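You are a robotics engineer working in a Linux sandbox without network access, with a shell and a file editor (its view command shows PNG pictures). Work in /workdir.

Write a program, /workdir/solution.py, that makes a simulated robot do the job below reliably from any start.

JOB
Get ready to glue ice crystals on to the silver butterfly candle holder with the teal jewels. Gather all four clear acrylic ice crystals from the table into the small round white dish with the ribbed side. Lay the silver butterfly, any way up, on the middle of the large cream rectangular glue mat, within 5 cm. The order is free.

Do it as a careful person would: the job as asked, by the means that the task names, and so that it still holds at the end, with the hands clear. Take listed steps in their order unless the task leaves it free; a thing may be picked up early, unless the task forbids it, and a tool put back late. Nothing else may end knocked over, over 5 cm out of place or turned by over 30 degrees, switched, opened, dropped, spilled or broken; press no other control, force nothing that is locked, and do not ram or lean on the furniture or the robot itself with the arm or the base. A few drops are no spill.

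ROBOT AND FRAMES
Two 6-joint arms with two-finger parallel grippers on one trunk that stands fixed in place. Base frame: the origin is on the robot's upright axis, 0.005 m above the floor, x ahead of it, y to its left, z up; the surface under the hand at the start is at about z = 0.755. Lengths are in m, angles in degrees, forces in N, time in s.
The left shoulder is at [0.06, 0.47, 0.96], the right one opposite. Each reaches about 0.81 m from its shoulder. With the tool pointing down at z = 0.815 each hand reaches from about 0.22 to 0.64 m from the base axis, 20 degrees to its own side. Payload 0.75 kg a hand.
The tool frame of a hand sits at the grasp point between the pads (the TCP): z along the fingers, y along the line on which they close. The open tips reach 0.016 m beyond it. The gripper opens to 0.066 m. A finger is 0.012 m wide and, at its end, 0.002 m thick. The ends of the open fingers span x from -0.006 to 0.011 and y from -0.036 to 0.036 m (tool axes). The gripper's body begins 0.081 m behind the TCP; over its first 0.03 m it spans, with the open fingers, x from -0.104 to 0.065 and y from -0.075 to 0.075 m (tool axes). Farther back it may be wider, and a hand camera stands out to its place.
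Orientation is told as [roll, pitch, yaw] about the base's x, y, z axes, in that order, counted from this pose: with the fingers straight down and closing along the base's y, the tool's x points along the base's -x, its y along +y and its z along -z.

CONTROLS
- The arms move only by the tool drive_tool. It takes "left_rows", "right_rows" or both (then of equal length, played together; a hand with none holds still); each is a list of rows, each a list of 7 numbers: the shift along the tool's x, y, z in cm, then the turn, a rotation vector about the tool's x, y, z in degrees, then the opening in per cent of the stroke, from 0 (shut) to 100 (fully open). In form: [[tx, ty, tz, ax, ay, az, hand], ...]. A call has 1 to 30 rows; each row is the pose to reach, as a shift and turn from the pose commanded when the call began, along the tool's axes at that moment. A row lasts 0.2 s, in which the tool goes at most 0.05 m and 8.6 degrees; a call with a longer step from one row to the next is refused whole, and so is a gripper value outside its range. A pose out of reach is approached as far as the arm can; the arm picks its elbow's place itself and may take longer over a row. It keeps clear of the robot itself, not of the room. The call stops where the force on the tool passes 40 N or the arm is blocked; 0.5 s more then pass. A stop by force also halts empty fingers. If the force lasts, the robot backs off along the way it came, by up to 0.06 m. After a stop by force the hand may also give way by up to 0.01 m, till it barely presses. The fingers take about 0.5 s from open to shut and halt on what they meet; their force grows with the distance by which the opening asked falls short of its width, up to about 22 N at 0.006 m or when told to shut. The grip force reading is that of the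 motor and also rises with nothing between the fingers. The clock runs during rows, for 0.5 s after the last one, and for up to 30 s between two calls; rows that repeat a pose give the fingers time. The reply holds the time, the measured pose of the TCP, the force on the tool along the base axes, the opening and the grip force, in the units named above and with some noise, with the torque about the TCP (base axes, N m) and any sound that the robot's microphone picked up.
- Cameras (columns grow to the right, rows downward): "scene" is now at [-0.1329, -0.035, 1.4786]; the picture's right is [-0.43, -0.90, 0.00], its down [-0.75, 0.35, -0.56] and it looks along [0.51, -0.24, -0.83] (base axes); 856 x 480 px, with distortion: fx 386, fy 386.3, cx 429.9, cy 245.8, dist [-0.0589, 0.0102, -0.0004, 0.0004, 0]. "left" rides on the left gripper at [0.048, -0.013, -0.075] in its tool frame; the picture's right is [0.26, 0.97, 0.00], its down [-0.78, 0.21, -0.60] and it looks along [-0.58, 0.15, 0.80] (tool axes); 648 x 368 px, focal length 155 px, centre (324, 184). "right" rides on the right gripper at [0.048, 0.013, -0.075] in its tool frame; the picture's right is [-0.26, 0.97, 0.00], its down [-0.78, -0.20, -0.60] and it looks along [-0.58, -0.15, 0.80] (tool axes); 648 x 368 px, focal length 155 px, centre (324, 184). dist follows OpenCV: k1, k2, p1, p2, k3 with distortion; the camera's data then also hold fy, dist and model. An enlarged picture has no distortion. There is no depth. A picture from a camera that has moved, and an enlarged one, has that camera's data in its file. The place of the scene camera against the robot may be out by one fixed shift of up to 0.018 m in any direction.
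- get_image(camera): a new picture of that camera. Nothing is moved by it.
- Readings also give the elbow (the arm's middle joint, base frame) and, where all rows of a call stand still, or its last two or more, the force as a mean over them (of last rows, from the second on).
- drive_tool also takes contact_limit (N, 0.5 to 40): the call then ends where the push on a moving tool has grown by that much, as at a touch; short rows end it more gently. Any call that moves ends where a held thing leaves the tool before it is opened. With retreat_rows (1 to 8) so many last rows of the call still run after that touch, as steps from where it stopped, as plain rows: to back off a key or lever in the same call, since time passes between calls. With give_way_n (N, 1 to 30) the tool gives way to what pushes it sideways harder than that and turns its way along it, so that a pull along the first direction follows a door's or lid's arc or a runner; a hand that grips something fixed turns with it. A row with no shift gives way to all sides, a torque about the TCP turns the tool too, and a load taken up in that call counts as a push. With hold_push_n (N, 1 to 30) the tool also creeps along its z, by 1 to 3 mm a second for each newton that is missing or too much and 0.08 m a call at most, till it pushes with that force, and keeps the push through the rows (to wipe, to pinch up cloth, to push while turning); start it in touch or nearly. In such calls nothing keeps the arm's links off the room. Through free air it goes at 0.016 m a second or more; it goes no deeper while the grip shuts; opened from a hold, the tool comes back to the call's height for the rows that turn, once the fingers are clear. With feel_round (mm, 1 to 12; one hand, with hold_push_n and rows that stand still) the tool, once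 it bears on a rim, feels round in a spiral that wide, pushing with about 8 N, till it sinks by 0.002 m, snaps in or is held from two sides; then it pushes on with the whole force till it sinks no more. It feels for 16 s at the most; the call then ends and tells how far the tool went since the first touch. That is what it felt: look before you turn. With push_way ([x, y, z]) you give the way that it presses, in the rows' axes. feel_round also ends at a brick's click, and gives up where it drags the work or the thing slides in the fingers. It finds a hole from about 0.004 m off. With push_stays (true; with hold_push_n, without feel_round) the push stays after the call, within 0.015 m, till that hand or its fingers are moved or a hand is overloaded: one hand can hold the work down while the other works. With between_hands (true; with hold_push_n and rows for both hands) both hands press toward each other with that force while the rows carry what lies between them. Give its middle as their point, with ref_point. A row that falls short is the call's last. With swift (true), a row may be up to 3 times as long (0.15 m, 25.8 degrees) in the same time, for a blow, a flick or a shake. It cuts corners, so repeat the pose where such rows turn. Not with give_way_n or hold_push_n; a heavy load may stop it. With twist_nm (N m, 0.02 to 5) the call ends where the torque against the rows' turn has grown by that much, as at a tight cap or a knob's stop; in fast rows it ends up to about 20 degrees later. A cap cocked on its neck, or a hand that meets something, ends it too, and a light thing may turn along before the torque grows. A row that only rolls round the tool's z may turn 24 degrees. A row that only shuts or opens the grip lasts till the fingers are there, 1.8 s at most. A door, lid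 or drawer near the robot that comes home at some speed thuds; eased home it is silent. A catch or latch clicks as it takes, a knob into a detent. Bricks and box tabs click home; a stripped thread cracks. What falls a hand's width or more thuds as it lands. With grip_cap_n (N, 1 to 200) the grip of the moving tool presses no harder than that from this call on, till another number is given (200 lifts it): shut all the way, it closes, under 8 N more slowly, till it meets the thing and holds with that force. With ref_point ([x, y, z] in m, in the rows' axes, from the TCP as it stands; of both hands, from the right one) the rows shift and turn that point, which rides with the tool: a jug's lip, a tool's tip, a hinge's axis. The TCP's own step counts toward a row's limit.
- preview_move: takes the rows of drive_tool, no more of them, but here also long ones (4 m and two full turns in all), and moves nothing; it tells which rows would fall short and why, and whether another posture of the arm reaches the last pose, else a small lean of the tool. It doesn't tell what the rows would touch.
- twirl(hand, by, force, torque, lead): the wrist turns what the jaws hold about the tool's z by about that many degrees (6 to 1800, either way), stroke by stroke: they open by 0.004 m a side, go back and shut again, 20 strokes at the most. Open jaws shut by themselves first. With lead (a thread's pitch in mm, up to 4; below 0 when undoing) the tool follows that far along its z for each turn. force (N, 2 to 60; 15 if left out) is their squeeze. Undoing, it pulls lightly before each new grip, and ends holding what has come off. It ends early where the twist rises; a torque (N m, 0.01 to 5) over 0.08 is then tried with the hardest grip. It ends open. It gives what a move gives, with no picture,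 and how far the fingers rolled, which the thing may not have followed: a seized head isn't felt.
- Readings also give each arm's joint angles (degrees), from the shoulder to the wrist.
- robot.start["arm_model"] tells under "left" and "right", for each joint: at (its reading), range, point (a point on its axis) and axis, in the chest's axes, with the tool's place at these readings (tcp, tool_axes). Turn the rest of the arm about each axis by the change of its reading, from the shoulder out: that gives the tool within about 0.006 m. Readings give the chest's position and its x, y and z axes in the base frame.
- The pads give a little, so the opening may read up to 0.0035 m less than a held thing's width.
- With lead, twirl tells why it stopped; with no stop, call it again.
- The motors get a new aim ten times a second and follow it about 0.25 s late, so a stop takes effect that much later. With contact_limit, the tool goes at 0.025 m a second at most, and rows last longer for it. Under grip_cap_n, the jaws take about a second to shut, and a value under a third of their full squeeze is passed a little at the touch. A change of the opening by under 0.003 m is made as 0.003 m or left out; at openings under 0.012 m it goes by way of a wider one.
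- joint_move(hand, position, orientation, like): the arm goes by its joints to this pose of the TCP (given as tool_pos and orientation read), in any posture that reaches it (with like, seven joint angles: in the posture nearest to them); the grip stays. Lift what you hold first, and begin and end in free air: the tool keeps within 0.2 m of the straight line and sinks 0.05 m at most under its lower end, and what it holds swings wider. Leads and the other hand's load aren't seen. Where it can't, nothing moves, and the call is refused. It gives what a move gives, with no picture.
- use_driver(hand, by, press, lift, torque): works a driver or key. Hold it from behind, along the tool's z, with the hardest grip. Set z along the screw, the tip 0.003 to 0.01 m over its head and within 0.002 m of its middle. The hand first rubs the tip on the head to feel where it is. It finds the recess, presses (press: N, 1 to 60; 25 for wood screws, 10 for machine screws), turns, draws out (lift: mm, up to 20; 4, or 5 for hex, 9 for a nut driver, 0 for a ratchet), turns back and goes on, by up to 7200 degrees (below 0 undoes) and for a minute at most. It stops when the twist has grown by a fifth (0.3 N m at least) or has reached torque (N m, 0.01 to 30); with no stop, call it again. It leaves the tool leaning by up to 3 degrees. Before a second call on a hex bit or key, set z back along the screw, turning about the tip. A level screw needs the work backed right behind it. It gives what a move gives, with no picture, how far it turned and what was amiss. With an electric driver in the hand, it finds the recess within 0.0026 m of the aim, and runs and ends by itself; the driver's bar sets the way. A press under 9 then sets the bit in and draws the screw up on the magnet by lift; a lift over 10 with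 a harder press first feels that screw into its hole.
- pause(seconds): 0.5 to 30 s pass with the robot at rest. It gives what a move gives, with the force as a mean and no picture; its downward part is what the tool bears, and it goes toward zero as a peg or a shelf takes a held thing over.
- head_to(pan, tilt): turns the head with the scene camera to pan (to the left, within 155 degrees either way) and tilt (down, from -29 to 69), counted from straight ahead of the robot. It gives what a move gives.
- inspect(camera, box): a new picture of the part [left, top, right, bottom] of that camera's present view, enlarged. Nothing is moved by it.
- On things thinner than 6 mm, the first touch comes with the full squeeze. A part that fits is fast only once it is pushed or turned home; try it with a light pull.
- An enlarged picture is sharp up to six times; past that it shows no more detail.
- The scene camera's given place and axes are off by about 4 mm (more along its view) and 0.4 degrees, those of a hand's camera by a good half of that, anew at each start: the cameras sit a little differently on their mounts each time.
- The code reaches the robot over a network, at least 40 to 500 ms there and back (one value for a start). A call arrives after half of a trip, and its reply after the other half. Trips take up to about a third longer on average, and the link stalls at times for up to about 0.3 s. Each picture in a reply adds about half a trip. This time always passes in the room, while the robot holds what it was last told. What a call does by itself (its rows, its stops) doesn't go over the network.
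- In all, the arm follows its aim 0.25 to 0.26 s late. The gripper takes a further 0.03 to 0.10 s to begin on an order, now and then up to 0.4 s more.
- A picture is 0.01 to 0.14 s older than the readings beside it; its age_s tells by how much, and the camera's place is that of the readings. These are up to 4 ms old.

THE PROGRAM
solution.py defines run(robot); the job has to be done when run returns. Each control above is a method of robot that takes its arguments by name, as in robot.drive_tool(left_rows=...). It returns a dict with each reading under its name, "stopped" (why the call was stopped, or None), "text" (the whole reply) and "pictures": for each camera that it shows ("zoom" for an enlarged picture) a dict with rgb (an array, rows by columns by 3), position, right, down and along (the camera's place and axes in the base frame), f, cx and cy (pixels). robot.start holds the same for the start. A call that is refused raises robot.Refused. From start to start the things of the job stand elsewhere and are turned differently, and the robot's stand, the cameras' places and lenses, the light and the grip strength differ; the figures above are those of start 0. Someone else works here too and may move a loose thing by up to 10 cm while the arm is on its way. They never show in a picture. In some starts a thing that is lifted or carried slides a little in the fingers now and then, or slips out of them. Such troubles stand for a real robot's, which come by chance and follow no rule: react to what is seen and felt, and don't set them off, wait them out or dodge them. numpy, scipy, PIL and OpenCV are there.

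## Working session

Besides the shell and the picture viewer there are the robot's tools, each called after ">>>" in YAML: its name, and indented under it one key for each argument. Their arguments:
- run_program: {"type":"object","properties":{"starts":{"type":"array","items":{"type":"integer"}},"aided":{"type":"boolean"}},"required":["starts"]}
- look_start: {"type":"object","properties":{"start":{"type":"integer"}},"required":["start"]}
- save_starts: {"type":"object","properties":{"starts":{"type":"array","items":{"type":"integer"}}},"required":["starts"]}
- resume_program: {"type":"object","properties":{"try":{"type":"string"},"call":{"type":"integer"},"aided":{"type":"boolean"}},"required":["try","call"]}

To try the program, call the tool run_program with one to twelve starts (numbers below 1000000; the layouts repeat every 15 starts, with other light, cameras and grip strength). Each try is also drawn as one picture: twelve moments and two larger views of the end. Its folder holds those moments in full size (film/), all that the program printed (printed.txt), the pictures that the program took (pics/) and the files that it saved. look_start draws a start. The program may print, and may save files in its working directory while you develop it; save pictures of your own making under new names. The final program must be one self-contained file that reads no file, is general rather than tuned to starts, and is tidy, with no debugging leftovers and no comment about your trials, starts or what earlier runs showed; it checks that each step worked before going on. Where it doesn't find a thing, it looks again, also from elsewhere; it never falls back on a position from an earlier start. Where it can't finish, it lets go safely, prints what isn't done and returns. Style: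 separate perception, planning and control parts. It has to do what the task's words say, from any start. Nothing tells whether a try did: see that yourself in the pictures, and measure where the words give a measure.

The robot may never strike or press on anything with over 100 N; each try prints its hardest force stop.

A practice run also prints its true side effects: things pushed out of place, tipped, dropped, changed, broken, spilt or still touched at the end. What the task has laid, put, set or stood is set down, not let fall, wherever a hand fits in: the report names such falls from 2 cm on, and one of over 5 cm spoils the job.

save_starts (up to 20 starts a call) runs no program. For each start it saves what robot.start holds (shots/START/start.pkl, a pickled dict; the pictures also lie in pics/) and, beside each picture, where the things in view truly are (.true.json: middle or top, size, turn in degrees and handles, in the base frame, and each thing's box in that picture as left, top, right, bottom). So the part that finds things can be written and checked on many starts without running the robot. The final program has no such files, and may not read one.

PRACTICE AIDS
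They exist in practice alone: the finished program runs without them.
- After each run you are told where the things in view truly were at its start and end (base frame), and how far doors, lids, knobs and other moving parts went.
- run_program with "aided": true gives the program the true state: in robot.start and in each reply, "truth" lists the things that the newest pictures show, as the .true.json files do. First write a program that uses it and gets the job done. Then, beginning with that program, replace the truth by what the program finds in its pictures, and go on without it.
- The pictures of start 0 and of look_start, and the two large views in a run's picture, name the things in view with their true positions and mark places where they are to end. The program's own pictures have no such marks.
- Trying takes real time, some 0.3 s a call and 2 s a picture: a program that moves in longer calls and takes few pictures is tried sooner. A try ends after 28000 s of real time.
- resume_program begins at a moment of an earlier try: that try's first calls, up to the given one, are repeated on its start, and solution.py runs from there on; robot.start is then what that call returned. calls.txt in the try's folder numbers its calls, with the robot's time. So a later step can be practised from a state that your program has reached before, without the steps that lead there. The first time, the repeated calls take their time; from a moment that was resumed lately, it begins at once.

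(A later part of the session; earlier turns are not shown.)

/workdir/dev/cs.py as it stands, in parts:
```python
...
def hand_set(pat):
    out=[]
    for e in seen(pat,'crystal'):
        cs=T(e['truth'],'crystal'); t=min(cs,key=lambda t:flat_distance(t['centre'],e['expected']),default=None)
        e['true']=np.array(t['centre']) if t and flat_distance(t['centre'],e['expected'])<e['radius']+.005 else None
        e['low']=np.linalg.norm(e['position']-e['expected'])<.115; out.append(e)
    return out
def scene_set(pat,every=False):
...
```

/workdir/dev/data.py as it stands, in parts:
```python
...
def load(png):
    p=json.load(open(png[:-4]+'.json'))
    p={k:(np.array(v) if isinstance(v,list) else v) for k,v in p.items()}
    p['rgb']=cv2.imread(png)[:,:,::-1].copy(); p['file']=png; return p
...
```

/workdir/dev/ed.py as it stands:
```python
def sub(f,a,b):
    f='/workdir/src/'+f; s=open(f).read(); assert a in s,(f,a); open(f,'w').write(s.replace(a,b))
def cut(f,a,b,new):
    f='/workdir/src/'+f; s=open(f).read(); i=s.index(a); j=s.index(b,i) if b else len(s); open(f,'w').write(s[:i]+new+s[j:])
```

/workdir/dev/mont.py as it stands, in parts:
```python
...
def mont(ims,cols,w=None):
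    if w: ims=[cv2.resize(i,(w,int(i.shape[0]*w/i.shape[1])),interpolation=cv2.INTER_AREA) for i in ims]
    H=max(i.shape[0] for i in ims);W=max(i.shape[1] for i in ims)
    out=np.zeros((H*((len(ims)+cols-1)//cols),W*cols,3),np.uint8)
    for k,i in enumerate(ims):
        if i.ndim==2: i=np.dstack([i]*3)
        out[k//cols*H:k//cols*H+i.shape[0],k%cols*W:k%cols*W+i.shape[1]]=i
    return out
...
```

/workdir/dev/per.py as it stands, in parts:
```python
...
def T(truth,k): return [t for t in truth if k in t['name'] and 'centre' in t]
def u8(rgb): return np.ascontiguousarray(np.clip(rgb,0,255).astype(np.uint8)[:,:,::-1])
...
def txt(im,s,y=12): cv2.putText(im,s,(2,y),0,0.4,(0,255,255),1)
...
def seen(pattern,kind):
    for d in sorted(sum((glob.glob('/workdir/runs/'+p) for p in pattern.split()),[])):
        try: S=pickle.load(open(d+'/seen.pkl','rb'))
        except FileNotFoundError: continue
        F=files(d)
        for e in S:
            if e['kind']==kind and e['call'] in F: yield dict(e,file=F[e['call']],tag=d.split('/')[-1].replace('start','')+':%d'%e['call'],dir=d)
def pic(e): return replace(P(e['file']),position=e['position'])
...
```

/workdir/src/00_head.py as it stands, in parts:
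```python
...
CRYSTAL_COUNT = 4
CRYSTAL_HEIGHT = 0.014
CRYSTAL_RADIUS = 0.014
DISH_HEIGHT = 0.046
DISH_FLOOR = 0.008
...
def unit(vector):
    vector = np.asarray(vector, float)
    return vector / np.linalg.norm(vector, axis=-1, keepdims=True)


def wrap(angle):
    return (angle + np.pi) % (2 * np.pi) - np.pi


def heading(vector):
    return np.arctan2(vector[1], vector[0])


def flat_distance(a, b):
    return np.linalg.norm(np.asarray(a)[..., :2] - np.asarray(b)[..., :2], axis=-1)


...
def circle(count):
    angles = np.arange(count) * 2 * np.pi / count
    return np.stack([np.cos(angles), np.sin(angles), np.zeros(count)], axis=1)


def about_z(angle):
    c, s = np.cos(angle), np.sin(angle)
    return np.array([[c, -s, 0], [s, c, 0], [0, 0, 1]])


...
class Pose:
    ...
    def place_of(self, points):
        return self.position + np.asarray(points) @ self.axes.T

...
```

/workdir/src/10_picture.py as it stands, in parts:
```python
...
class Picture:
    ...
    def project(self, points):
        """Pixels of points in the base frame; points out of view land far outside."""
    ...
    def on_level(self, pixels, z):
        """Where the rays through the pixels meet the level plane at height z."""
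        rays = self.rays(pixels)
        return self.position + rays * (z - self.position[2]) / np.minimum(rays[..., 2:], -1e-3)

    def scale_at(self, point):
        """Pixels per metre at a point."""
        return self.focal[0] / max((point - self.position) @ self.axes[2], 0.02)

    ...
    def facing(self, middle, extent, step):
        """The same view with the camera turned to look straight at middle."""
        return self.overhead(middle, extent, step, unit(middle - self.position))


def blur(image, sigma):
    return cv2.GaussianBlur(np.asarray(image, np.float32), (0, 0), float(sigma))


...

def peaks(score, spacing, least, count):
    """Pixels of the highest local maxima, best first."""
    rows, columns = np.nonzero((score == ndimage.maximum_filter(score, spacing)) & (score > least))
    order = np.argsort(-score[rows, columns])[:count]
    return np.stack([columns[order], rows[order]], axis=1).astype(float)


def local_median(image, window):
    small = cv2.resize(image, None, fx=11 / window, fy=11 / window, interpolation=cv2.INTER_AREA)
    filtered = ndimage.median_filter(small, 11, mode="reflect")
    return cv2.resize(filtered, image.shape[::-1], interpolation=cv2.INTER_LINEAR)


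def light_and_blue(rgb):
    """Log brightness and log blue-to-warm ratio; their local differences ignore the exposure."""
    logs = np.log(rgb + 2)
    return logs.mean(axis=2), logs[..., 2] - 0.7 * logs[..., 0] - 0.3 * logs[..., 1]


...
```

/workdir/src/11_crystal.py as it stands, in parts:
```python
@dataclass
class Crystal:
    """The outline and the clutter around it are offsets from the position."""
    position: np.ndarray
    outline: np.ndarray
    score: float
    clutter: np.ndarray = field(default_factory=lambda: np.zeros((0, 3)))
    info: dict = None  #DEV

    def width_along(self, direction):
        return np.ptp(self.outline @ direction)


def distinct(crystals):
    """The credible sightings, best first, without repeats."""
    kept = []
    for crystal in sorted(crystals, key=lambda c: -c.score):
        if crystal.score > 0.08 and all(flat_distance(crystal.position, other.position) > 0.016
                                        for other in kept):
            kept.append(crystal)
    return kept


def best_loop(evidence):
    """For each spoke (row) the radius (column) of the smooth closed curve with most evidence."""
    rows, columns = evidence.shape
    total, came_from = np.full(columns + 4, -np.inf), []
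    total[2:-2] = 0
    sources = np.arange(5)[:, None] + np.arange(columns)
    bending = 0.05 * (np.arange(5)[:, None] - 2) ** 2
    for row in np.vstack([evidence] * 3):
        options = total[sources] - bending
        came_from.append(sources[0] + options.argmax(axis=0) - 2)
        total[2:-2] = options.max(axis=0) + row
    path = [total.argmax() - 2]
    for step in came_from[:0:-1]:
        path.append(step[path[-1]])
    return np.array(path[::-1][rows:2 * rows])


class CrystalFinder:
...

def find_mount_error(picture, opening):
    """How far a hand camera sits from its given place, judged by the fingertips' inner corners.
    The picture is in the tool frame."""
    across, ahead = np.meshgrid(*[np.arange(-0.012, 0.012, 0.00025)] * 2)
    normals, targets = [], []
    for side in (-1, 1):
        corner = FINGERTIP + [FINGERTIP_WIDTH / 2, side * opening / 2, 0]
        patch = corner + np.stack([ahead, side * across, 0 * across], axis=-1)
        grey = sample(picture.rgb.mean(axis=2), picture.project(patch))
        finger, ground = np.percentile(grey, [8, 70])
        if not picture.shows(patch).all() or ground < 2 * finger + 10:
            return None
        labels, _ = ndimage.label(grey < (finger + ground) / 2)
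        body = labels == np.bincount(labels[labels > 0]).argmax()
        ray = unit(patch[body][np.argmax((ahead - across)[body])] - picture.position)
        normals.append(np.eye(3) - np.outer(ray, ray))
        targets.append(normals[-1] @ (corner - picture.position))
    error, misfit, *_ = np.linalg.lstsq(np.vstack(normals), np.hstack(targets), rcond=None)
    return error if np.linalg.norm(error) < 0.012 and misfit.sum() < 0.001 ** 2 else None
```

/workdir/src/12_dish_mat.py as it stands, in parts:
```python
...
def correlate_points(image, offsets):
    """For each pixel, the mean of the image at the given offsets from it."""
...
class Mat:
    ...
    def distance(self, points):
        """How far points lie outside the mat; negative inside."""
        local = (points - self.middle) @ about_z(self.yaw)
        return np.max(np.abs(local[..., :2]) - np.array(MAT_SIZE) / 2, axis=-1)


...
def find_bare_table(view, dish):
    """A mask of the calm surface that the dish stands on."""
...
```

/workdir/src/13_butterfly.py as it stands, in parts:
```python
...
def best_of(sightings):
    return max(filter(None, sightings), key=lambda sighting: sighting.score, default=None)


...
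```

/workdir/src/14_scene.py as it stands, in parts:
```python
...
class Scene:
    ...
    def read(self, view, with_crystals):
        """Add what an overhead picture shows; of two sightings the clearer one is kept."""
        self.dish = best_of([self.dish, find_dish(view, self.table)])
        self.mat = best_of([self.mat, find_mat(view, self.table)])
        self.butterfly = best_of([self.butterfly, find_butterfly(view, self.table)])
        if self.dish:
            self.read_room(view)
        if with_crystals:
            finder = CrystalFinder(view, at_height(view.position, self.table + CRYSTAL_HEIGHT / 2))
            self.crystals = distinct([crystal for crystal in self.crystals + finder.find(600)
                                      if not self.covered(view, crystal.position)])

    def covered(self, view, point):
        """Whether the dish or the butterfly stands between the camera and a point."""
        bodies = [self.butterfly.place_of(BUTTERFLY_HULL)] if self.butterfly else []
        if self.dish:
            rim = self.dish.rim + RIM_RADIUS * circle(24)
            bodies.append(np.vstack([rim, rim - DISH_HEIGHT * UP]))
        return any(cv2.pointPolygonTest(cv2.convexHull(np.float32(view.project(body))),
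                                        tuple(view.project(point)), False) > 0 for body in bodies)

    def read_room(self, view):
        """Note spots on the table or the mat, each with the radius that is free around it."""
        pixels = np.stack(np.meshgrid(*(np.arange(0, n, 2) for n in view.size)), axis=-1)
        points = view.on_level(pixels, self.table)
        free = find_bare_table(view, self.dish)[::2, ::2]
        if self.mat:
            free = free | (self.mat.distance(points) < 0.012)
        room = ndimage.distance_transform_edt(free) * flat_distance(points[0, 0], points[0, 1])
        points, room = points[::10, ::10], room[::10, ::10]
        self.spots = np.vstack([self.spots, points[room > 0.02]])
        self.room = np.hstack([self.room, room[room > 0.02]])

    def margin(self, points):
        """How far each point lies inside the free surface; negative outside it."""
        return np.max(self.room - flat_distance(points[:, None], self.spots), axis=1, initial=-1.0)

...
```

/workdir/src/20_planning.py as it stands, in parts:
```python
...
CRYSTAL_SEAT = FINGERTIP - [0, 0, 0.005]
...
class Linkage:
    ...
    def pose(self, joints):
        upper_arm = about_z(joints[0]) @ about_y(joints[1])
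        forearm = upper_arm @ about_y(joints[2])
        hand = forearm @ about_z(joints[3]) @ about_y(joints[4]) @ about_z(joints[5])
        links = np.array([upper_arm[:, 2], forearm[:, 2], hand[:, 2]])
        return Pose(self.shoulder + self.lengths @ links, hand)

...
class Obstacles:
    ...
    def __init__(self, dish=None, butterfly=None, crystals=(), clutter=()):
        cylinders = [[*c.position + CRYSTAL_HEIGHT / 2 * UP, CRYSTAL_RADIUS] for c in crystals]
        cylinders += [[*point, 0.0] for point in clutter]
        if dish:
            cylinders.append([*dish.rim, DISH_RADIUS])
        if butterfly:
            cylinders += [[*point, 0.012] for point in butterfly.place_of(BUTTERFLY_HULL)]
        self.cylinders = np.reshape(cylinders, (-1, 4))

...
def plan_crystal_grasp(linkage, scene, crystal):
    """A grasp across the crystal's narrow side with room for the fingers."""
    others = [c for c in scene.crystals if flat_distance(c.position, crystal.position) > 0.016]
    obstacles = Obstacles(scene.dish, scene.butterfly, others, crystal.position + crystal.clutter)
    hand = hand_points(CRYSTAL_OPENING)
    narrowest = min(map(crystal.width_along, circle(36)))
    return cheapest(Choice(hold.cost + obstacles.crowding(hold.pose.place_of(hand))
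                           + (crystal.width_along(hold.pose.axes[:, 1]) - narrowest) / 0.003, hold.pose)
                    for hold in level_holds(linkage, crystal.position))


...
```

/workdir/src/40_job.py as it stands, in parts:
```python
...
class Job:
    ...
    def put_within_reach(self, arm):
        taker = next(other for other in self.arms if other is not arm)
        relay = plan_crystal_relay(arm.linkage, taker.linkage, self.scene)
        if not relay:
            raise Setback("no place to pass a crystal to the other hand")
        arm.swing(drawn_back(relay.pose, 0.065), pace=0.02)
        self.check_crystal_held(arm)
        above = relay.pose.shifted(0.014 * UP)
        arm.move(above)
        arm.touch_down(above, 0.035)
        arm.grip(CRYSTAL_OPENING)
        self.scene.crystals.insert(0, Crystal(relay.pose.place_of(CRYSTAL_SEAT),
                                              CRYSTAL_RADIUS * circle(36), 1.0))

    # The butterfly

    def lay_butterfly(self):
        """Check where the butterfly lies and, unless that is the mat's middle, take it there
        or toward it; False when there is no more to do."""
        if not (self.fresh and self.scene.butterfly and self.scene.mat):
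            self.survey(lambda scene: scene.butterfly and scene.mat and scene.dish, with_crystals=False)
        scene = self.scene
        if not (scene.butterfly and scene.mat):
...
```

View /workdir/tmp/a.png

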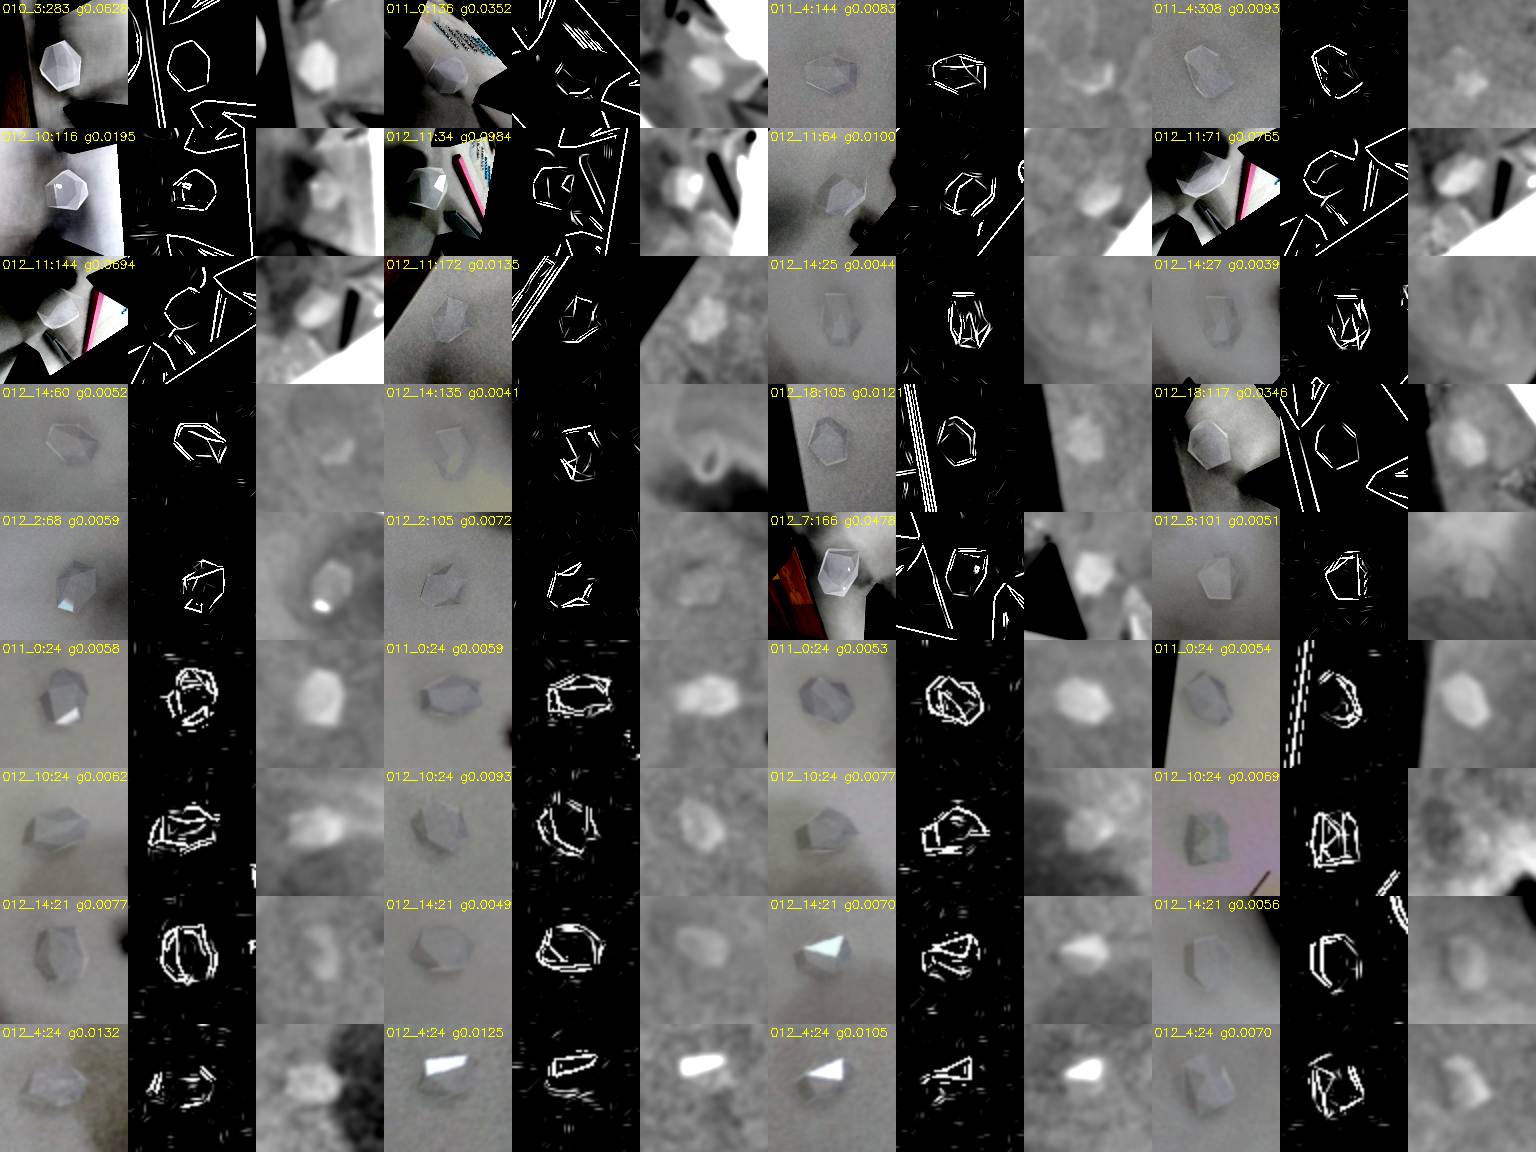

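```bash
cd /workdir && cp src/11_crystal.py tmp/11_old.txt && cd dev && python3 - <<'E'
from ed import *
sub('00_head.py','''CRYSTAL_HEIGHT = 0.014
CRYSTAL_RADIUS = 0.014
''','''CRYSTAL_RADII = np.array([0.0135, 0.0103, 0.0075])
CRYSTAL_HEIGHT = 0.014
''')
sub('20_planning.py','CRYSTAL_RADIUS]','CRYSTAL_RADII[0]]')
sub('20_planning.py','''    narrowest = min(map(crystal.width_along, circle(36)))
''','''    narrowest = 2 * CRYSTAL_RADII[1]
''')
cut('11_crystal.py','@dataclass','def find_mount_error','''@dataclass
class Crystal:
    """The yaw is that of the long axis; the clutter around is given as offsets."""
    position: np.ndarray
    yaw: float
    score: float
    clutter: np.ndarray = field(default_factory=lambda: np.zeros((0, 3)))
    info: dict = None  #DEV

    def width_along(self, direction):
        return 2 * np.linalg.norm(direction @ about_z(self.yaw) * CRYSTAL_RADII)


def distinct(crystals):
    """The sightings, best first, without repeats."""
    kept = []
    for crystal in sorted(crystals, key=lambda c: -c.score):
        if all(flat_distance(crystal.position, other.position) > 0.018 for other in kept):
            kept.append(crystal)
    return kept


EDGE_NORMALS = circle(24)[:12, :2]


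def faint_edges(grey, mm, width):
    """For each normal, a map (0 to 1) of the straight edges that stand out of the grain.
    Smooth shading gives none. mm and width, the edges' blur, are in pixels."""
    reach = int(max(5 * mm, 6.6 * width))
    offsets = np.stack(np.meshgrid(*[np.arange(-reach, reach + 1)] * 2), axis=-1)
    responses = []
    for normal in EDGE_NORMALS:
        across, along = offsets @ normal, offsets @ [-normal[1], normal[0]]
        fine, coarse = (across * np.exp(-0.5 * (across / sigma) ** 2 - 0.5 * (along / (2 * mm)) ** 2)
                        for sigma in (width, 2.2 * width))
        kernel = fine / np.sum(fine * across) - coarse / np.sum(coarse * across)
        responses.append(np.abs(cv2.filter2D(grey, -1, kernel / kernel[across > 0].sum())))
    strength = np.max(responses, axis=0)
    grain = np.maximum(local_median(strength, 50 * mm, 30),
                       max(np.percentile(strength[grey >= 0.5 * np.percentile(grey, 90)], 20), 0.3))
    edges = np.clip((strength / grain - 2.1) / 1.8, 0, 1)
    edges *= strength > 0.55 * ndimage.maximum_filter(strength, int(4 * mm) | 1)
    return np.array([edges * (response > 0.8 * strength) for response in responses])


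class CrystalFinder:
    """Finds a crystal near the middle of a view. A clear crystal shows as a lone cluster of faint
    straight edges, a little bluer than the table, with nothing dark or colourful in it."""
    MM = 2

    def __init__(self, picture, expected, radius):
        mm = self.MM
        self.view = picture.facing(expected, 2 * radius + 0.06, 0.001 / mm)
        self.expected, self.radius = expected, radius
        light, self.blue = light_and_blue(blur(self.view.rgb, 0.7 * mm))
        dark = np.float32(light < np.percentile(light, 90) - 1.0)
        fingers = cv2.dilate(cv2.erode(dark, np.ones((5 * mm + 1,) * 2)), np.ones((12 * mm + 1,) * 2))
        tint = self.blue - local_median(self.blue, 56 * mm)
        self.foreign = np.float32((dark > 0) | (light - local_median(light, 56 * mm) < -0.4)
                                  | (tint < -0.08) | (tint > 0.16))
        self.clutter = self.foreign * (1 - fingers)
        width = mm * max(0.55, 750 / picture.scale_at(expected))
        edges = faint_edges(self.view.rgb.mean(axis=2), mm, width) * (1 - fingers)
        self.busy = np.minimum(4 * blur(edges.max(axis=0), 1.2 * mm), 1)
        edges *= 1 - cv2.dilate(self.foreign, np.ones((4 * mm + 1,) * 2))
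        self.sides = [np.tanh(6 * blur(side, 1.3 * mm))
                      for side in ndimage.maximum_filter1d(edges, 3, axis=0, mode="wrap")]

    def match(self, yaw):
        """For each pixel, how well a crystal with this yaw fits there."""
        shape = self.view.axes[:2] @ about_z(yaw) * CRYSTAL_RADII * 1000 * self.MM
        shape = shape @ shape.T
        outline = 0
        for normal, side in zip(EDGE_NORMALS, self.sides):
            dx, dy = np.round(shape @ normal / np.sqrt(normal @ shape @ normal)).astype(int)
            outline += sum(np.roll(side, (s * dy, s * dx), axis=(0, 1)) for s in (-1, 1))
        outline /= 2 * len(EDGE_NORMALS)
        offsets = np.stack(np.meshgrid(*[np.arange(-24 * self.MM, 24 * self.MM + 1)] * 2), axis=-1)
        body = np.sum(offsets @ np.linalg.inv(shape) * offsets, axis=2) < 1
        ring = np.abs(ndimage.distance_transform_edt(~body) / self.MM - 6.5) < 3

        def mean(image, region):
            return cv2.filter2D(np.float32(image), -1, region / region.sum())

        plain = 1.001 - self.foreign
        inner, outer = (mean(self.blue * plain, part) / mean(plain, part) for part in (body, ring))
        self.parts = dict(out=outline, busy=mean(self.busy, body), ring=mean(self.busy, ring), tint=inner - outer, foreign=mean(self.foreign, body))  #DEV
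        return (outline + 0.3 * mean(self.busy, body) - 1.0 * mean(self.busy, ring)
                + 0.25 * np.tanh((inner - outer) / 0.015) - 3 * mean(self.foreign, body))

    def find(self):
        """The best match within the radius, preferring the expected place."""
        pixels = np.stack(np.meshgrid(*map(np.arange, self.view.size)), axis=-1)
        points = self.view.on_level(pixels, self.expected[2])
        off = flat_distance(points, self.expected) / self.radius
        yaws = np.radians(np.arange(0, 180, 15))
        scores = np.array([self.match(yaw) for yaw in yaws])
        turn, row, column = np.unravel_index(np.argmax(scores - 0.25 * off ** 2 - 10 * (off > 1)), scores.shape)
        clutter = points[::4, ::4][self.clutter[::4, ::4] > 0] - points[row, column]
        distances = np.linalg.norm(clutter, axis=1)
        crystal = Crystal(points[row, column], yaws[turn], scores[turn, row, column],
                          clutter[(distances > 0.016) & (distances < 0.04)])
        self.match(crystal.yaw); crystal.info = {k: float(v[row, column]) for k, v in self.parts.items()}  #DEV
        return crystal


def find_crystal_near(picture, expected, radius):
    crystal = CrystalFinder(picture, expected, radius).find()
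    return crystal if crystal.score > 0.45 else None


def find_crystals(view, level, free):
    """The crystals in an overhead picture, a millimetre a pixel, that lie amid free surface."""
    busy = np.minimum(4 * blur(faint_edges(view.rgb.mean(axis=2), 1, 0.75).max(axis=0), 1.2), 1)
    around = [correlate_points(image, radius * circle(60)[:, :2]) for image, radius in ((busy, 22), (free, 27))]
    promise = (blur(busy, 7) - around[0]) * (around[1] > 0.25)
    spots = view.on_level(peaks(promise, 17, 0.08, 40), level)
    return [crystal for spot in spots if (crystal := find_crystal_near(view, spot, 0.012))]


''')
sub('10_picture.py','def local_median(image, window):','def local_median(image, window, percentile=50):')
sub('10_picture.py','ndimage.median_filter(small, 11, mode="reflect")','ndimage.percentile_filter(small, percentile, 11)')
cut('14_scene.py','        if self.dish:\n            self.read_room','    def covered','''        if not self.dish:
            return
        free = self.read_room(view)
        if with_crystals:
            found = find_crystals(view, self.table + CRYSTAL_HEIGHT / 2, free)
            self.crystals = distinct(self.crystals + [c for c in found if not self.covered(view, c.position)])

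''')
cut('14_scene.py','    def read_room','    def margin','''    def read_room(self, view):
        """Note spots on the table or the mat, each with the radius that is free around it.
        Gives the mask of the free surface."""
        points = view.on_level(np.stack(np.meshgrid(*map(np.arange, view.size)), axis=-1), self.table)
        free = find_bare_table(view, self.dish)
        if self.mat:
            free |= self.mat.distance(points) < 0.015
        room = ndimage.distance_transform_edt(free) * flat_distance(points[0, 0], points[0, 1])
        points, room = points[::20, ::20], room[::20, ::20]
        self.spots = np.vstack([self.spots, points[room > 0.02]])
        self.room = np.hstack([self.room, room[room > 0.02]])
        return free

''')
cut('40_job.py','        self.scene.crystals.insert(0, Crystal(','    # The butterfly','''        laid = Crystal(relay.pose.place_of(CRYSTAL_SEAT), heading(relay.pose.axes[:, 0]), 1.0)
        self.scene.crystals.insert(0, laid)

''')
E
cd .. && cat >> dev/cs.py <<'E'
def tile(p,at,c,label,n=150,k=450,half=.036):
    v=p.facing(at,2*half,2*half/n); l=np.log(v.rgb+2); im=u8(128+(l-np.median(l[n//4:-n//4,n//4:-n//4],(0,1)))*k)
    if c is not None:
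        S=v.axes[:2]@about_z(c.yaw)*CRYSTAL_RADII*n/2/half; S=S@S.T
        for d in circle(20)[:,:2]: u=v.project(c.position)+S@d/np.sqrt(d@S@d); cv2.circle(im,(int(u[0]+.5),int(u[1]+.5)),1,(0,0,255),-1)
    txt(im,label); return im
def info(c): return ' '.join(f'{k} {v:.2g}' for k,v in c.info.items())
E
cat > dev/e2.py <<'E'
from cs import *
R=[]; t0=time.time(); sizes=set()
for e in hand_set(sys.argv[1]):
    p=pic(e); c=CrystalFinder(p,e['expected'],e['radius']).find()
    if e['true'] is None: print('false',e['tag'],'%.2f'%c.score,end='; '); continue
    t=min(T(e['truth'],'crystal'),key=lambda t:flat_distance(t['centre'],e['true'])); sizes.add(tuple(t['size']))
    err=np.linalg.norm(np.cross(unit(c.position-p.position),e['true']-p.position))
    R.append((c.score,err,abs(np.degrees(wrap(2*(c.yaw-np.radians(t['yaw'])))/2)),tile(p,c.position,c,e['tag'][1:]+' %.2f e%.0f'%(c.score,err*1000))))
S=np.array([r[:3] for r in R]); print(len(R),time.time()-t0,sorted(sizes)[:12]); print(np.percentile(S,[0,1,5,25,50,75,95,100],axis=0).T)
cv2.imwrite('tmp/a.png',mont([r[3] for r in sorted(R,key=lambda r:r[0])[:30]+sorted(R,key=lambda r:-r[1])[:10]],10))
E
python3 dev/e2.py '01[012]_*'
```

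```text
false 011_0:257 0.25; false 011_0:282 0.04; false 011_0:330 0.29; false 011_0:440 0.36; false 011_0:489 0.29; false 011_0:561 0.29; false 011_0:610 0.43; false 011_4:192 0.29; false 011_4:333 0.29; false 011_4:467 0.28; false 011_4:612 0.33; false 011_4:718 0.31; false 011_4:824 0.25; 307 133.47756338119507 [(0.024, 0.022, 0.014), (0.026, 0.02, 0.014), (0.027, 0.02, 0.014), (0.027, 0.021, 0.014)]
[[ 0.5283  0.5827  0.725   0.883   0.9726  1.0665  1.134   1.2284]
 [ 0.0002  0.0005  0.0008  0.0021  0.0035  0.0051  0.0085  0.0503]
 [ 0.      0.      1.      3.      6.     10.     23.     44.    ]]
```

View /workdir/tmp/a.png

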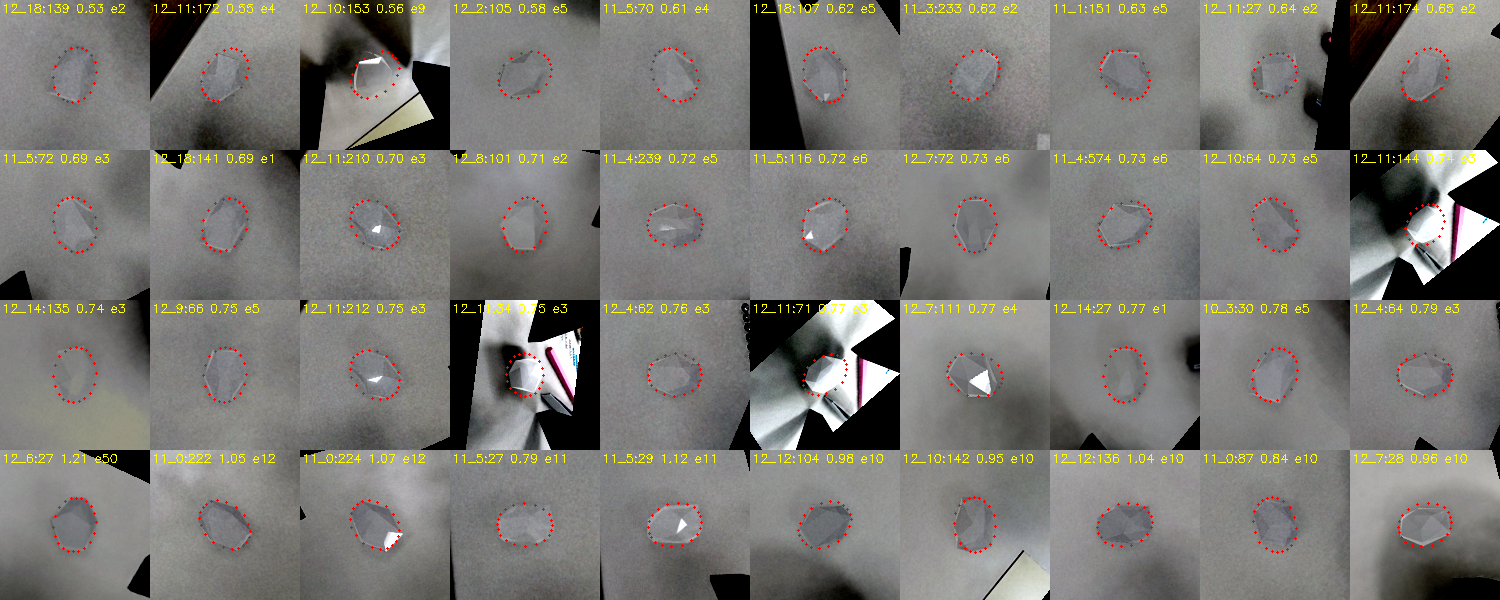

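```bash
cd /workdir && cat > dev/e3.py <<'E'
from cs import *
A=[];B=[]
for e,v,s,tr in scene_set(sys.argv[1]):
    t0=time.time(); f=distinct([c for c in find_crystals(v,s.table+.007,s.read_room(v)) if not s.covered(v,c.position)]); o=[]
    for t in tr:
        c=best_of([c for c in f if flat_distance(c.position,t)<.02]); o.append('%.2f'%c.score if c else 'MISS')
        if not c or c.score<.7: c2=c or CrystalFinder(v,t,.012).find(); A.append(tile(v,t,c2,e['tag'][1:]+' %.2f'%c2.score))
    F=[c for c in f if all(flat_distance(c.position,t)>.02 for t in tr)]
    B+=[(c.score,tile(v,c.position,c,'F'+e['tag'][1:]+' %.2f'%c.score),info(c)) for c in F[:3]]
    print(e['tag'],*o,'|',*['%.2f'%c.score for c in F],'%.0fs'%(time.time()-t0))
B.sort(key=lambda b:-b[0]); [print(b[2]) for b in B[:8]]
cv2.imwrite('tmp/a.png',mont(A+[b[1] for b in B[:20]],10))
E
python3 dev/e3.py '01[12]_*' &
python3 - <<'E'
import re,glob,pickle,numpy as np
rows=[]
for d in sorted(glob.glob('/workdir/runs/012_*')):
    S=pickle.load(open(d+'/seen.pkl','rb')); tz=[t for t in S[0]['truth'] if 'crystal' in t['name']][0]['foot_top_z'][0]
    L=[l for l in open(d+'/log.txt') if 'mount' not in l]; o=[]
    for i,l in enumerate(L[:-1]):
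        if ' touch' in l and '  crystal' in L[i+1] and 'None' not in L[i+1]:
            q=np.array(re.search(r'q \[(.*?)\]',L[i-1]).group(1).split(),float); R=np.radians(q)
            lean=np.degrees(np.arccos(-(np.cos(R[1]+R[2])*np.cos(R[4])-np.sin(R[1]+R[2])*np.sin(R[4])*np.cos(R[3]))))
            a,b=[np.array(x.split(),float) for x in re.findall(r'\[(.*?)\]',L[i+1])[1:3]]
            o.append('%d°/%d:%+.0f,%+.0f'%(lean,q[2],(a[2]-.007-tz)*1000,b[0]*np.cos(R[0])+b[1]*np.sin(R[0])))
    rows.append(d[-7:]+' '+'  '.join(o))
print('lean/bend: table error, radial correction'); print('\n'.join(rows))
E
wait
```

```text
lean/bend: table error, radial correction
start10 0°/93:+1,+2  0°/116:+1,+1  12°/58:+2,-4
start11 41°/45:+4,-24  42°/40:+5,-20  24°/49:+3,-9  0°/70:-0,-0  0°/95:-0,-1
start12 0°/82:+2,-3  0°/102:+0,-3  0°/80:+2,-4  0°/121:+2,-3
start13 11°/94:+0,-4  0°/112:+1,-2  0°/113:+1,-1  5°/99:+1,-2
start14 0°/66:+0,-1  0°/99:+0,-3  0°/93:-0,-2  17°/55:+1,-1
start18 12°/48:+1,-3  6°/59:-1,-1  0°/71:+0,-2
_start2 0°/113:+0,-3  0°/104:-0,-1  0°/109:+1,+2  1°/124:+0,+0
_start4 0°/92:+1,-0  0°/90:+0,-3  0°/102:+1,-1  0°/112:+1,-3
_start6 0°/92:+1,-1  0°/115:+1,+2  0°/83:+2,+1  0°/75:+1,+1
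_start7 0°/95:+2,+4  5°/111:+1,+1  1°/119:+1,+2  11°/98:+4,-0
_start8 18°/67:-0,-1  5°/67:+1,-1  6°/94:+0,+0  0°/94:+1,-2
_start9 0°/89:+0,-6  0°/102:+0,-2  0°/93:+0,-1  6°/60:-1,-1
011_0:24 1.25 1.26 1.34 MISS | 0.58 0.50 0.49 13s
011_1:24 1.26 MISS 1.14 1.17 | 0.54 0.53 0.51 13s
011_3:26 1.10 MISS MISS 1.04 | 0.58 0.53 0.52 0.51 0.49 0.48 0.48 0.46 14s
011_4:24 MISS MISS MISS 1.01 | 0.61 0.58 0.50 0.48 0.46 13s
011_5:23 MISS MISS MISS 1.09 | 0.63 0.53 0.47 13s
011_6:23 MISS 1.23 1.35 1.36 | 0.60 0.60 0.57 0.50 12s
012_10:24 1.15 MISS MISS 0.97 | 0.60 0.53 13s
012_11:21 1.08 1.23 1.18 1.01 | 12s
012_12:26 MISS 1.34 MISS MISS | 0.56 0.53 0.48 0.46 13s
012_13:25 MISS 0.99 MISS MISS | 0.61 0.46 0.45 13s
012_14:21 1.05 MISS 0.95 MISS | 0.63 0.56 0.55 0.54 0.49 0.48 13s
012_18:26 MISS MISS 0.98 MISS | 0.70 0.66 0.55 0.48 0.46 0.46 13s
012_2:22 1.11 MISS 1.21 1.15 | 0.48 0.47 0.46 13s
012_4:24 MISS MISS MISS MISS | 0.61 0.58 0.50 0.48 0.46 14s
012_6:23 MISS 1.23 1.35 1.36 | 0.60 0.60 0.57 0.50 12s
012_7:22 1.15 1.25 1.16 MISS | 0.63 0.63 0.51 0.46 12s
012_8:23 MISS MISS MISS MISS | 0.63 0.53 0.49 0.45 13s
012_9:26 1.07 1.23 MISS MISS | 0.59 0.55 0.54 13s
out 0.39 busy 0.84 ring 0.14 tint 0.017 foreign -1.2e-17
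out 0.51 busy 0.94 ring 0.33 tint 0.021 foreign 0.0084
out 0.37 busy 0.74 ring 0.2 tint 0.03 foreign 3.9e-17
out 0.32 busy 0.72 ring 0.095 tint 0.016 foreign 2.6e-16
out 0.37 busy 0.77 ring 0.21 tint 0.035 foreign -3.3e-18
out 0.34 busy 0.73 ring 0.18 tint 0.035 foreign 8.6e-17
out 0.37 busy 0.75 ring 0.22 tint 0.04 foreign 1.6e-17
out 0.34 busy 0.73 ring 0.2 tint 0.041 foreign 9.9e-18
```

View /workdir/tmp/a.png

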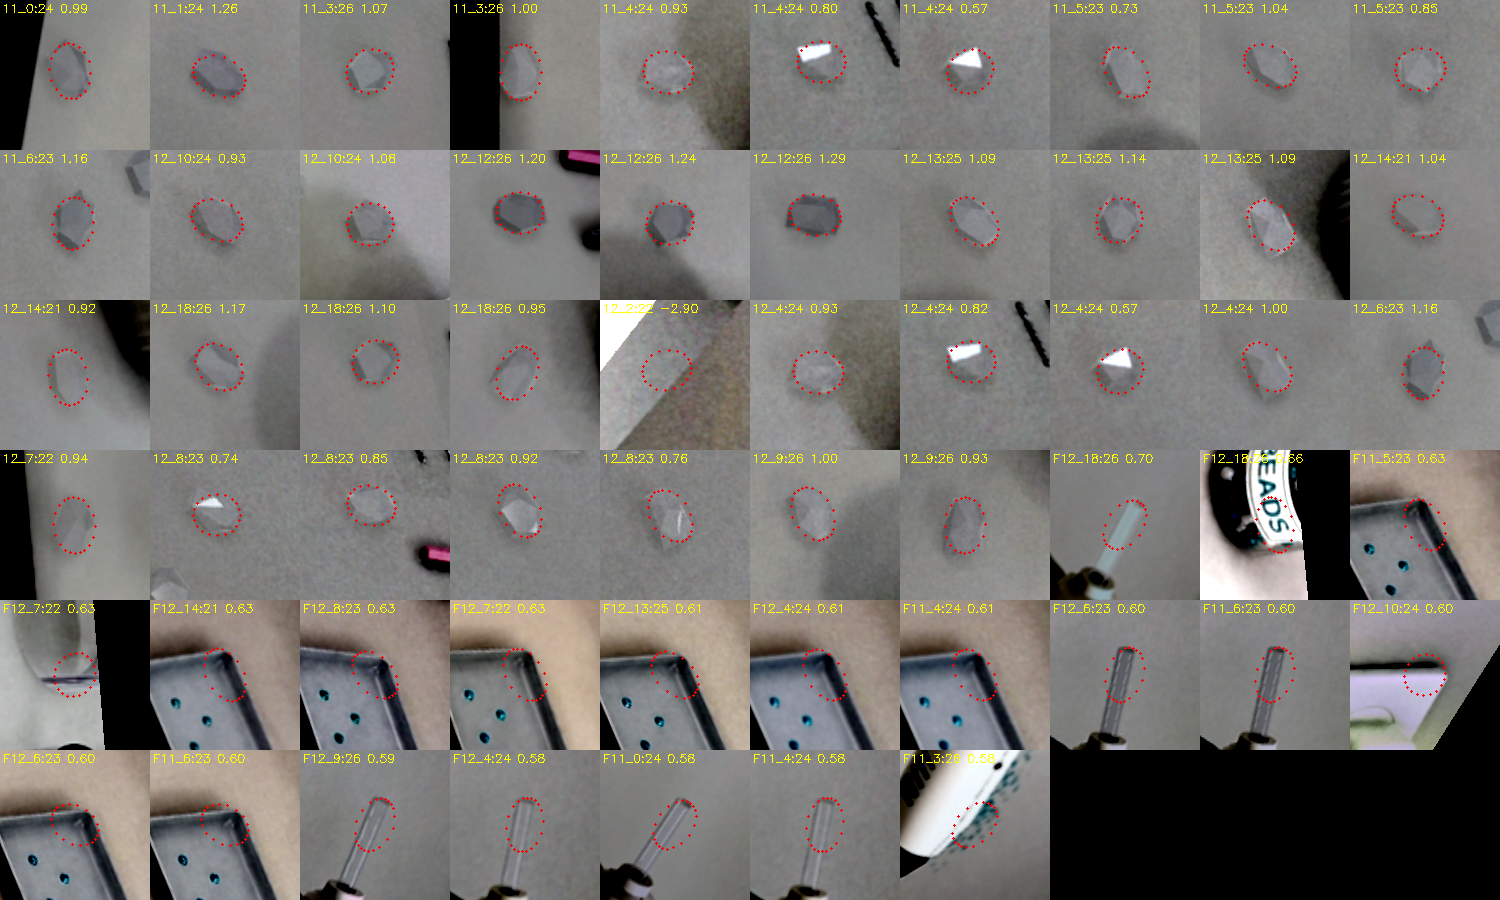

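```bash
cd /workdir/dev && python3 - <<'E'
from ed import *
cut('11_crystal.py','        outline = 0\n','        offsets = np.stack(np.meshgrid(*[np.arange(-24','''        outline, runs_on = [], []
        for (k, normal), way in product(enumerate(EDGE_NORMALS), (-1, 1)):
            outline.append(read_at(self.sides[k], way * shape @ normal / np.sqrt(normal @ shape @ normal)))
            border = (normal @ np.linalg.inv(shape) @ normal) ** -0.5
            runs_on.append(np.minimum(*(read_at(self.sides[k - 6], way * normal * (border + gap * self.MM))
                                        for gap in (3, 7))))
        outline, runs_on = np.mean(outline, axis=0), np.max(runs_on, axis=0)
''')
sub('11_crystal.py','dict(out=outline,','dict(out=outline, leak=runs_on,')
sub('11_crystal.py','- 1.0 * mean(self.busy, ring)','- mean(self.busy, ring) - 0.3 * runs_on')
sub('10_picture.py','def peaks(','''def read_at(image, offset):
    """For each pixel, the image's value at an offset from it."""
    return np.roll(image, -np.round(offset).astype(int), axis=(1, 0))


def peaks(''')
cut('11_crystal.py','    busy = np.minimum(4 * blur(faint_edges','    return [crystal for spot','''    grey = view.rgb.mean(axis=2)
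    busy = np.minimum(4 * blur(faint_edges(grey, 1, 0.75).max(axis=0), 1.2), 1)
    calm = correlate_points(free * (1 - busy), 22 * circle(60)[:, :2])
    dark = blur(grey < 0.65 * local_median(grey, 56), 7)
    promise = np.minimum(blur(busy, 7), 0.25 + 0.2 * blur(busy, 7)) * (calm - 0.25 - 2 * dark)
    spots = view.on_level(peaks(promise, 17, 0.02, 60), level)
    find_crystals.spots = spots  #DEV
''')
sub('11_crystal.py','find_crystal_near(view, spot, 0.012)','find_crystal_near(view, spot, 0.016)')
s=open('e3.py').read().replace("o.append('%.2f'%c.score if c else 'MISS')","d=flat_distance(find_crystals.spots,c.position if c else t); o.append(('%.2f'%c.score if c else 'MISS')+'(#%d,%.0f)'%(d.argmin(),d.min()*1000))").replace("'%.0fs'%","len(find_crystals.spots),'%.0fs'%").replace("[print(b[2]) for b in B[:8]]","[print(b[2]) for b in B[:4]]")
open('e3.py','w').write(s)
E
cd ..; python3 dev/e2.py '01[012]_*' | cut -c1-400 & python3 dev/e3.py '011_start[0135] 012_*'; wait
```

```text
false 011_0:257 0.25; false 011_0:282 0.04; false 011_0:330 0.27; false 011_0:440 0.28; false 011_0:489 0.28; false 011_0:561 0.28; false 011_0:610 0.37; false 011_4:192 0.26; false 011_4:333 0.23; false 011_4:467 0.15; false 011_4:612 0.08; false 011_4:718 0.17; false 011_4:824 0.10; 307 145.0186071395874 [(0.024, 0.022, 0.014), (0.026, 0.02, 0.014), (0.027, 0.02, 0.014), (0.027, 0.021, 0.014)]
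[[ 0.5282  0.5823  0.7033  0.8808  0.9647  1.0549  1.1297  1.2268]
 [ 0.0004  0.0005  0.0008  0.002   0.0036  0.0051  0.0084  0.0503]
 [ 0.      0.      1.      3.      6.     10.     23.     64.    ]]
011_0:24 1.25(#1,4) 1.27(#2,2) 1.34(#0,2) 1.00(#4,7) | 60 20s
011_1:24 1.24(#0,0) 1.25(#3,3) 1.14(#1,3) 1.16(#2,3) | 0.51 0.46 60 20s
011_3:26 1.10(#1,3) 1.06(#2,2) 0.99(#55,9) 1.04(#0,3) | 60 21s
011_5:23 0.73(#7,6) 1.05(#1,4) 0.84(#3,3) 1.10(#0,4) | 60 20s
012_10:24 1.15(#1,2) 0.92(#3,4) 1.07(#2,1) 0.98(#0,0) | 60 19s
012_11:21 1.07(#5,8) 1.23(#2,2) 1.17(#0,1) 1.01(#1,1) | 0.52 60 21s
012_12:26 1.21(#2,1) 1.34(#0,2) 1.24(#3,5) 1.27(#1,1) | 0.48 60 22s
012_13:25 1.09(#2,4) 0.99(#0,3) 1.14(#1,3) 1.11(#8,2) | 60 22s
012_14:21 1.06(#1,2) 1.04(#3,4) 0.96(#0,4) 0.94(#2,5) | 60 21s
012_18:26 1.17(#0,2) 1.10(#4,3) 0.98(#2,5) 0.99(#1,4) | 0.53 60 22s
012_2:22 1.12(#2,3) MISS(#2,95) 1.21(#0,1) 1.15(#1,2) | 0.46 60 22s
012_4:24 0.93(#8,0) 0.80(#1,5) 0.57(#2,5) 0.97(#0,5) | 60 22s
012_6:23 1.13(#3,4) 1.22(#2,4) 1.35(#1,5) 1.36(#0,2) | 60 21s
012_7:22 1.16(#1,2) 1.24(#2,3) 1.16(#0,3) 0.95(#3,5) | 0.47 60 21s
012_8:23 0.72(#0,3) 0.86(#7,5) 0.93(#2,3) 0.70(#1,4) | 0.45 60 21s
012_9:26 1.07(#1,4) 1.21(#0,1) 1.00(#3,5) 0.94(#2,4) | 60 21s
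out 0.33 leak 0.28 busy 0.87 ring 0.18 tint 0.019 foreign 1.2e-17
out 0.28 leak 0.067 busy 0.37 ring 0.068 tint 0.022 foreign -4.9e-17
out 0.51 leak 0.069 busy 0.41 ring 0.32 tint 0.019 foreign -4.4e-18
out 0.44 leak 0.077 busy 0.32 ring 0.21 tint 0.013 foreign -1.2e-17
```

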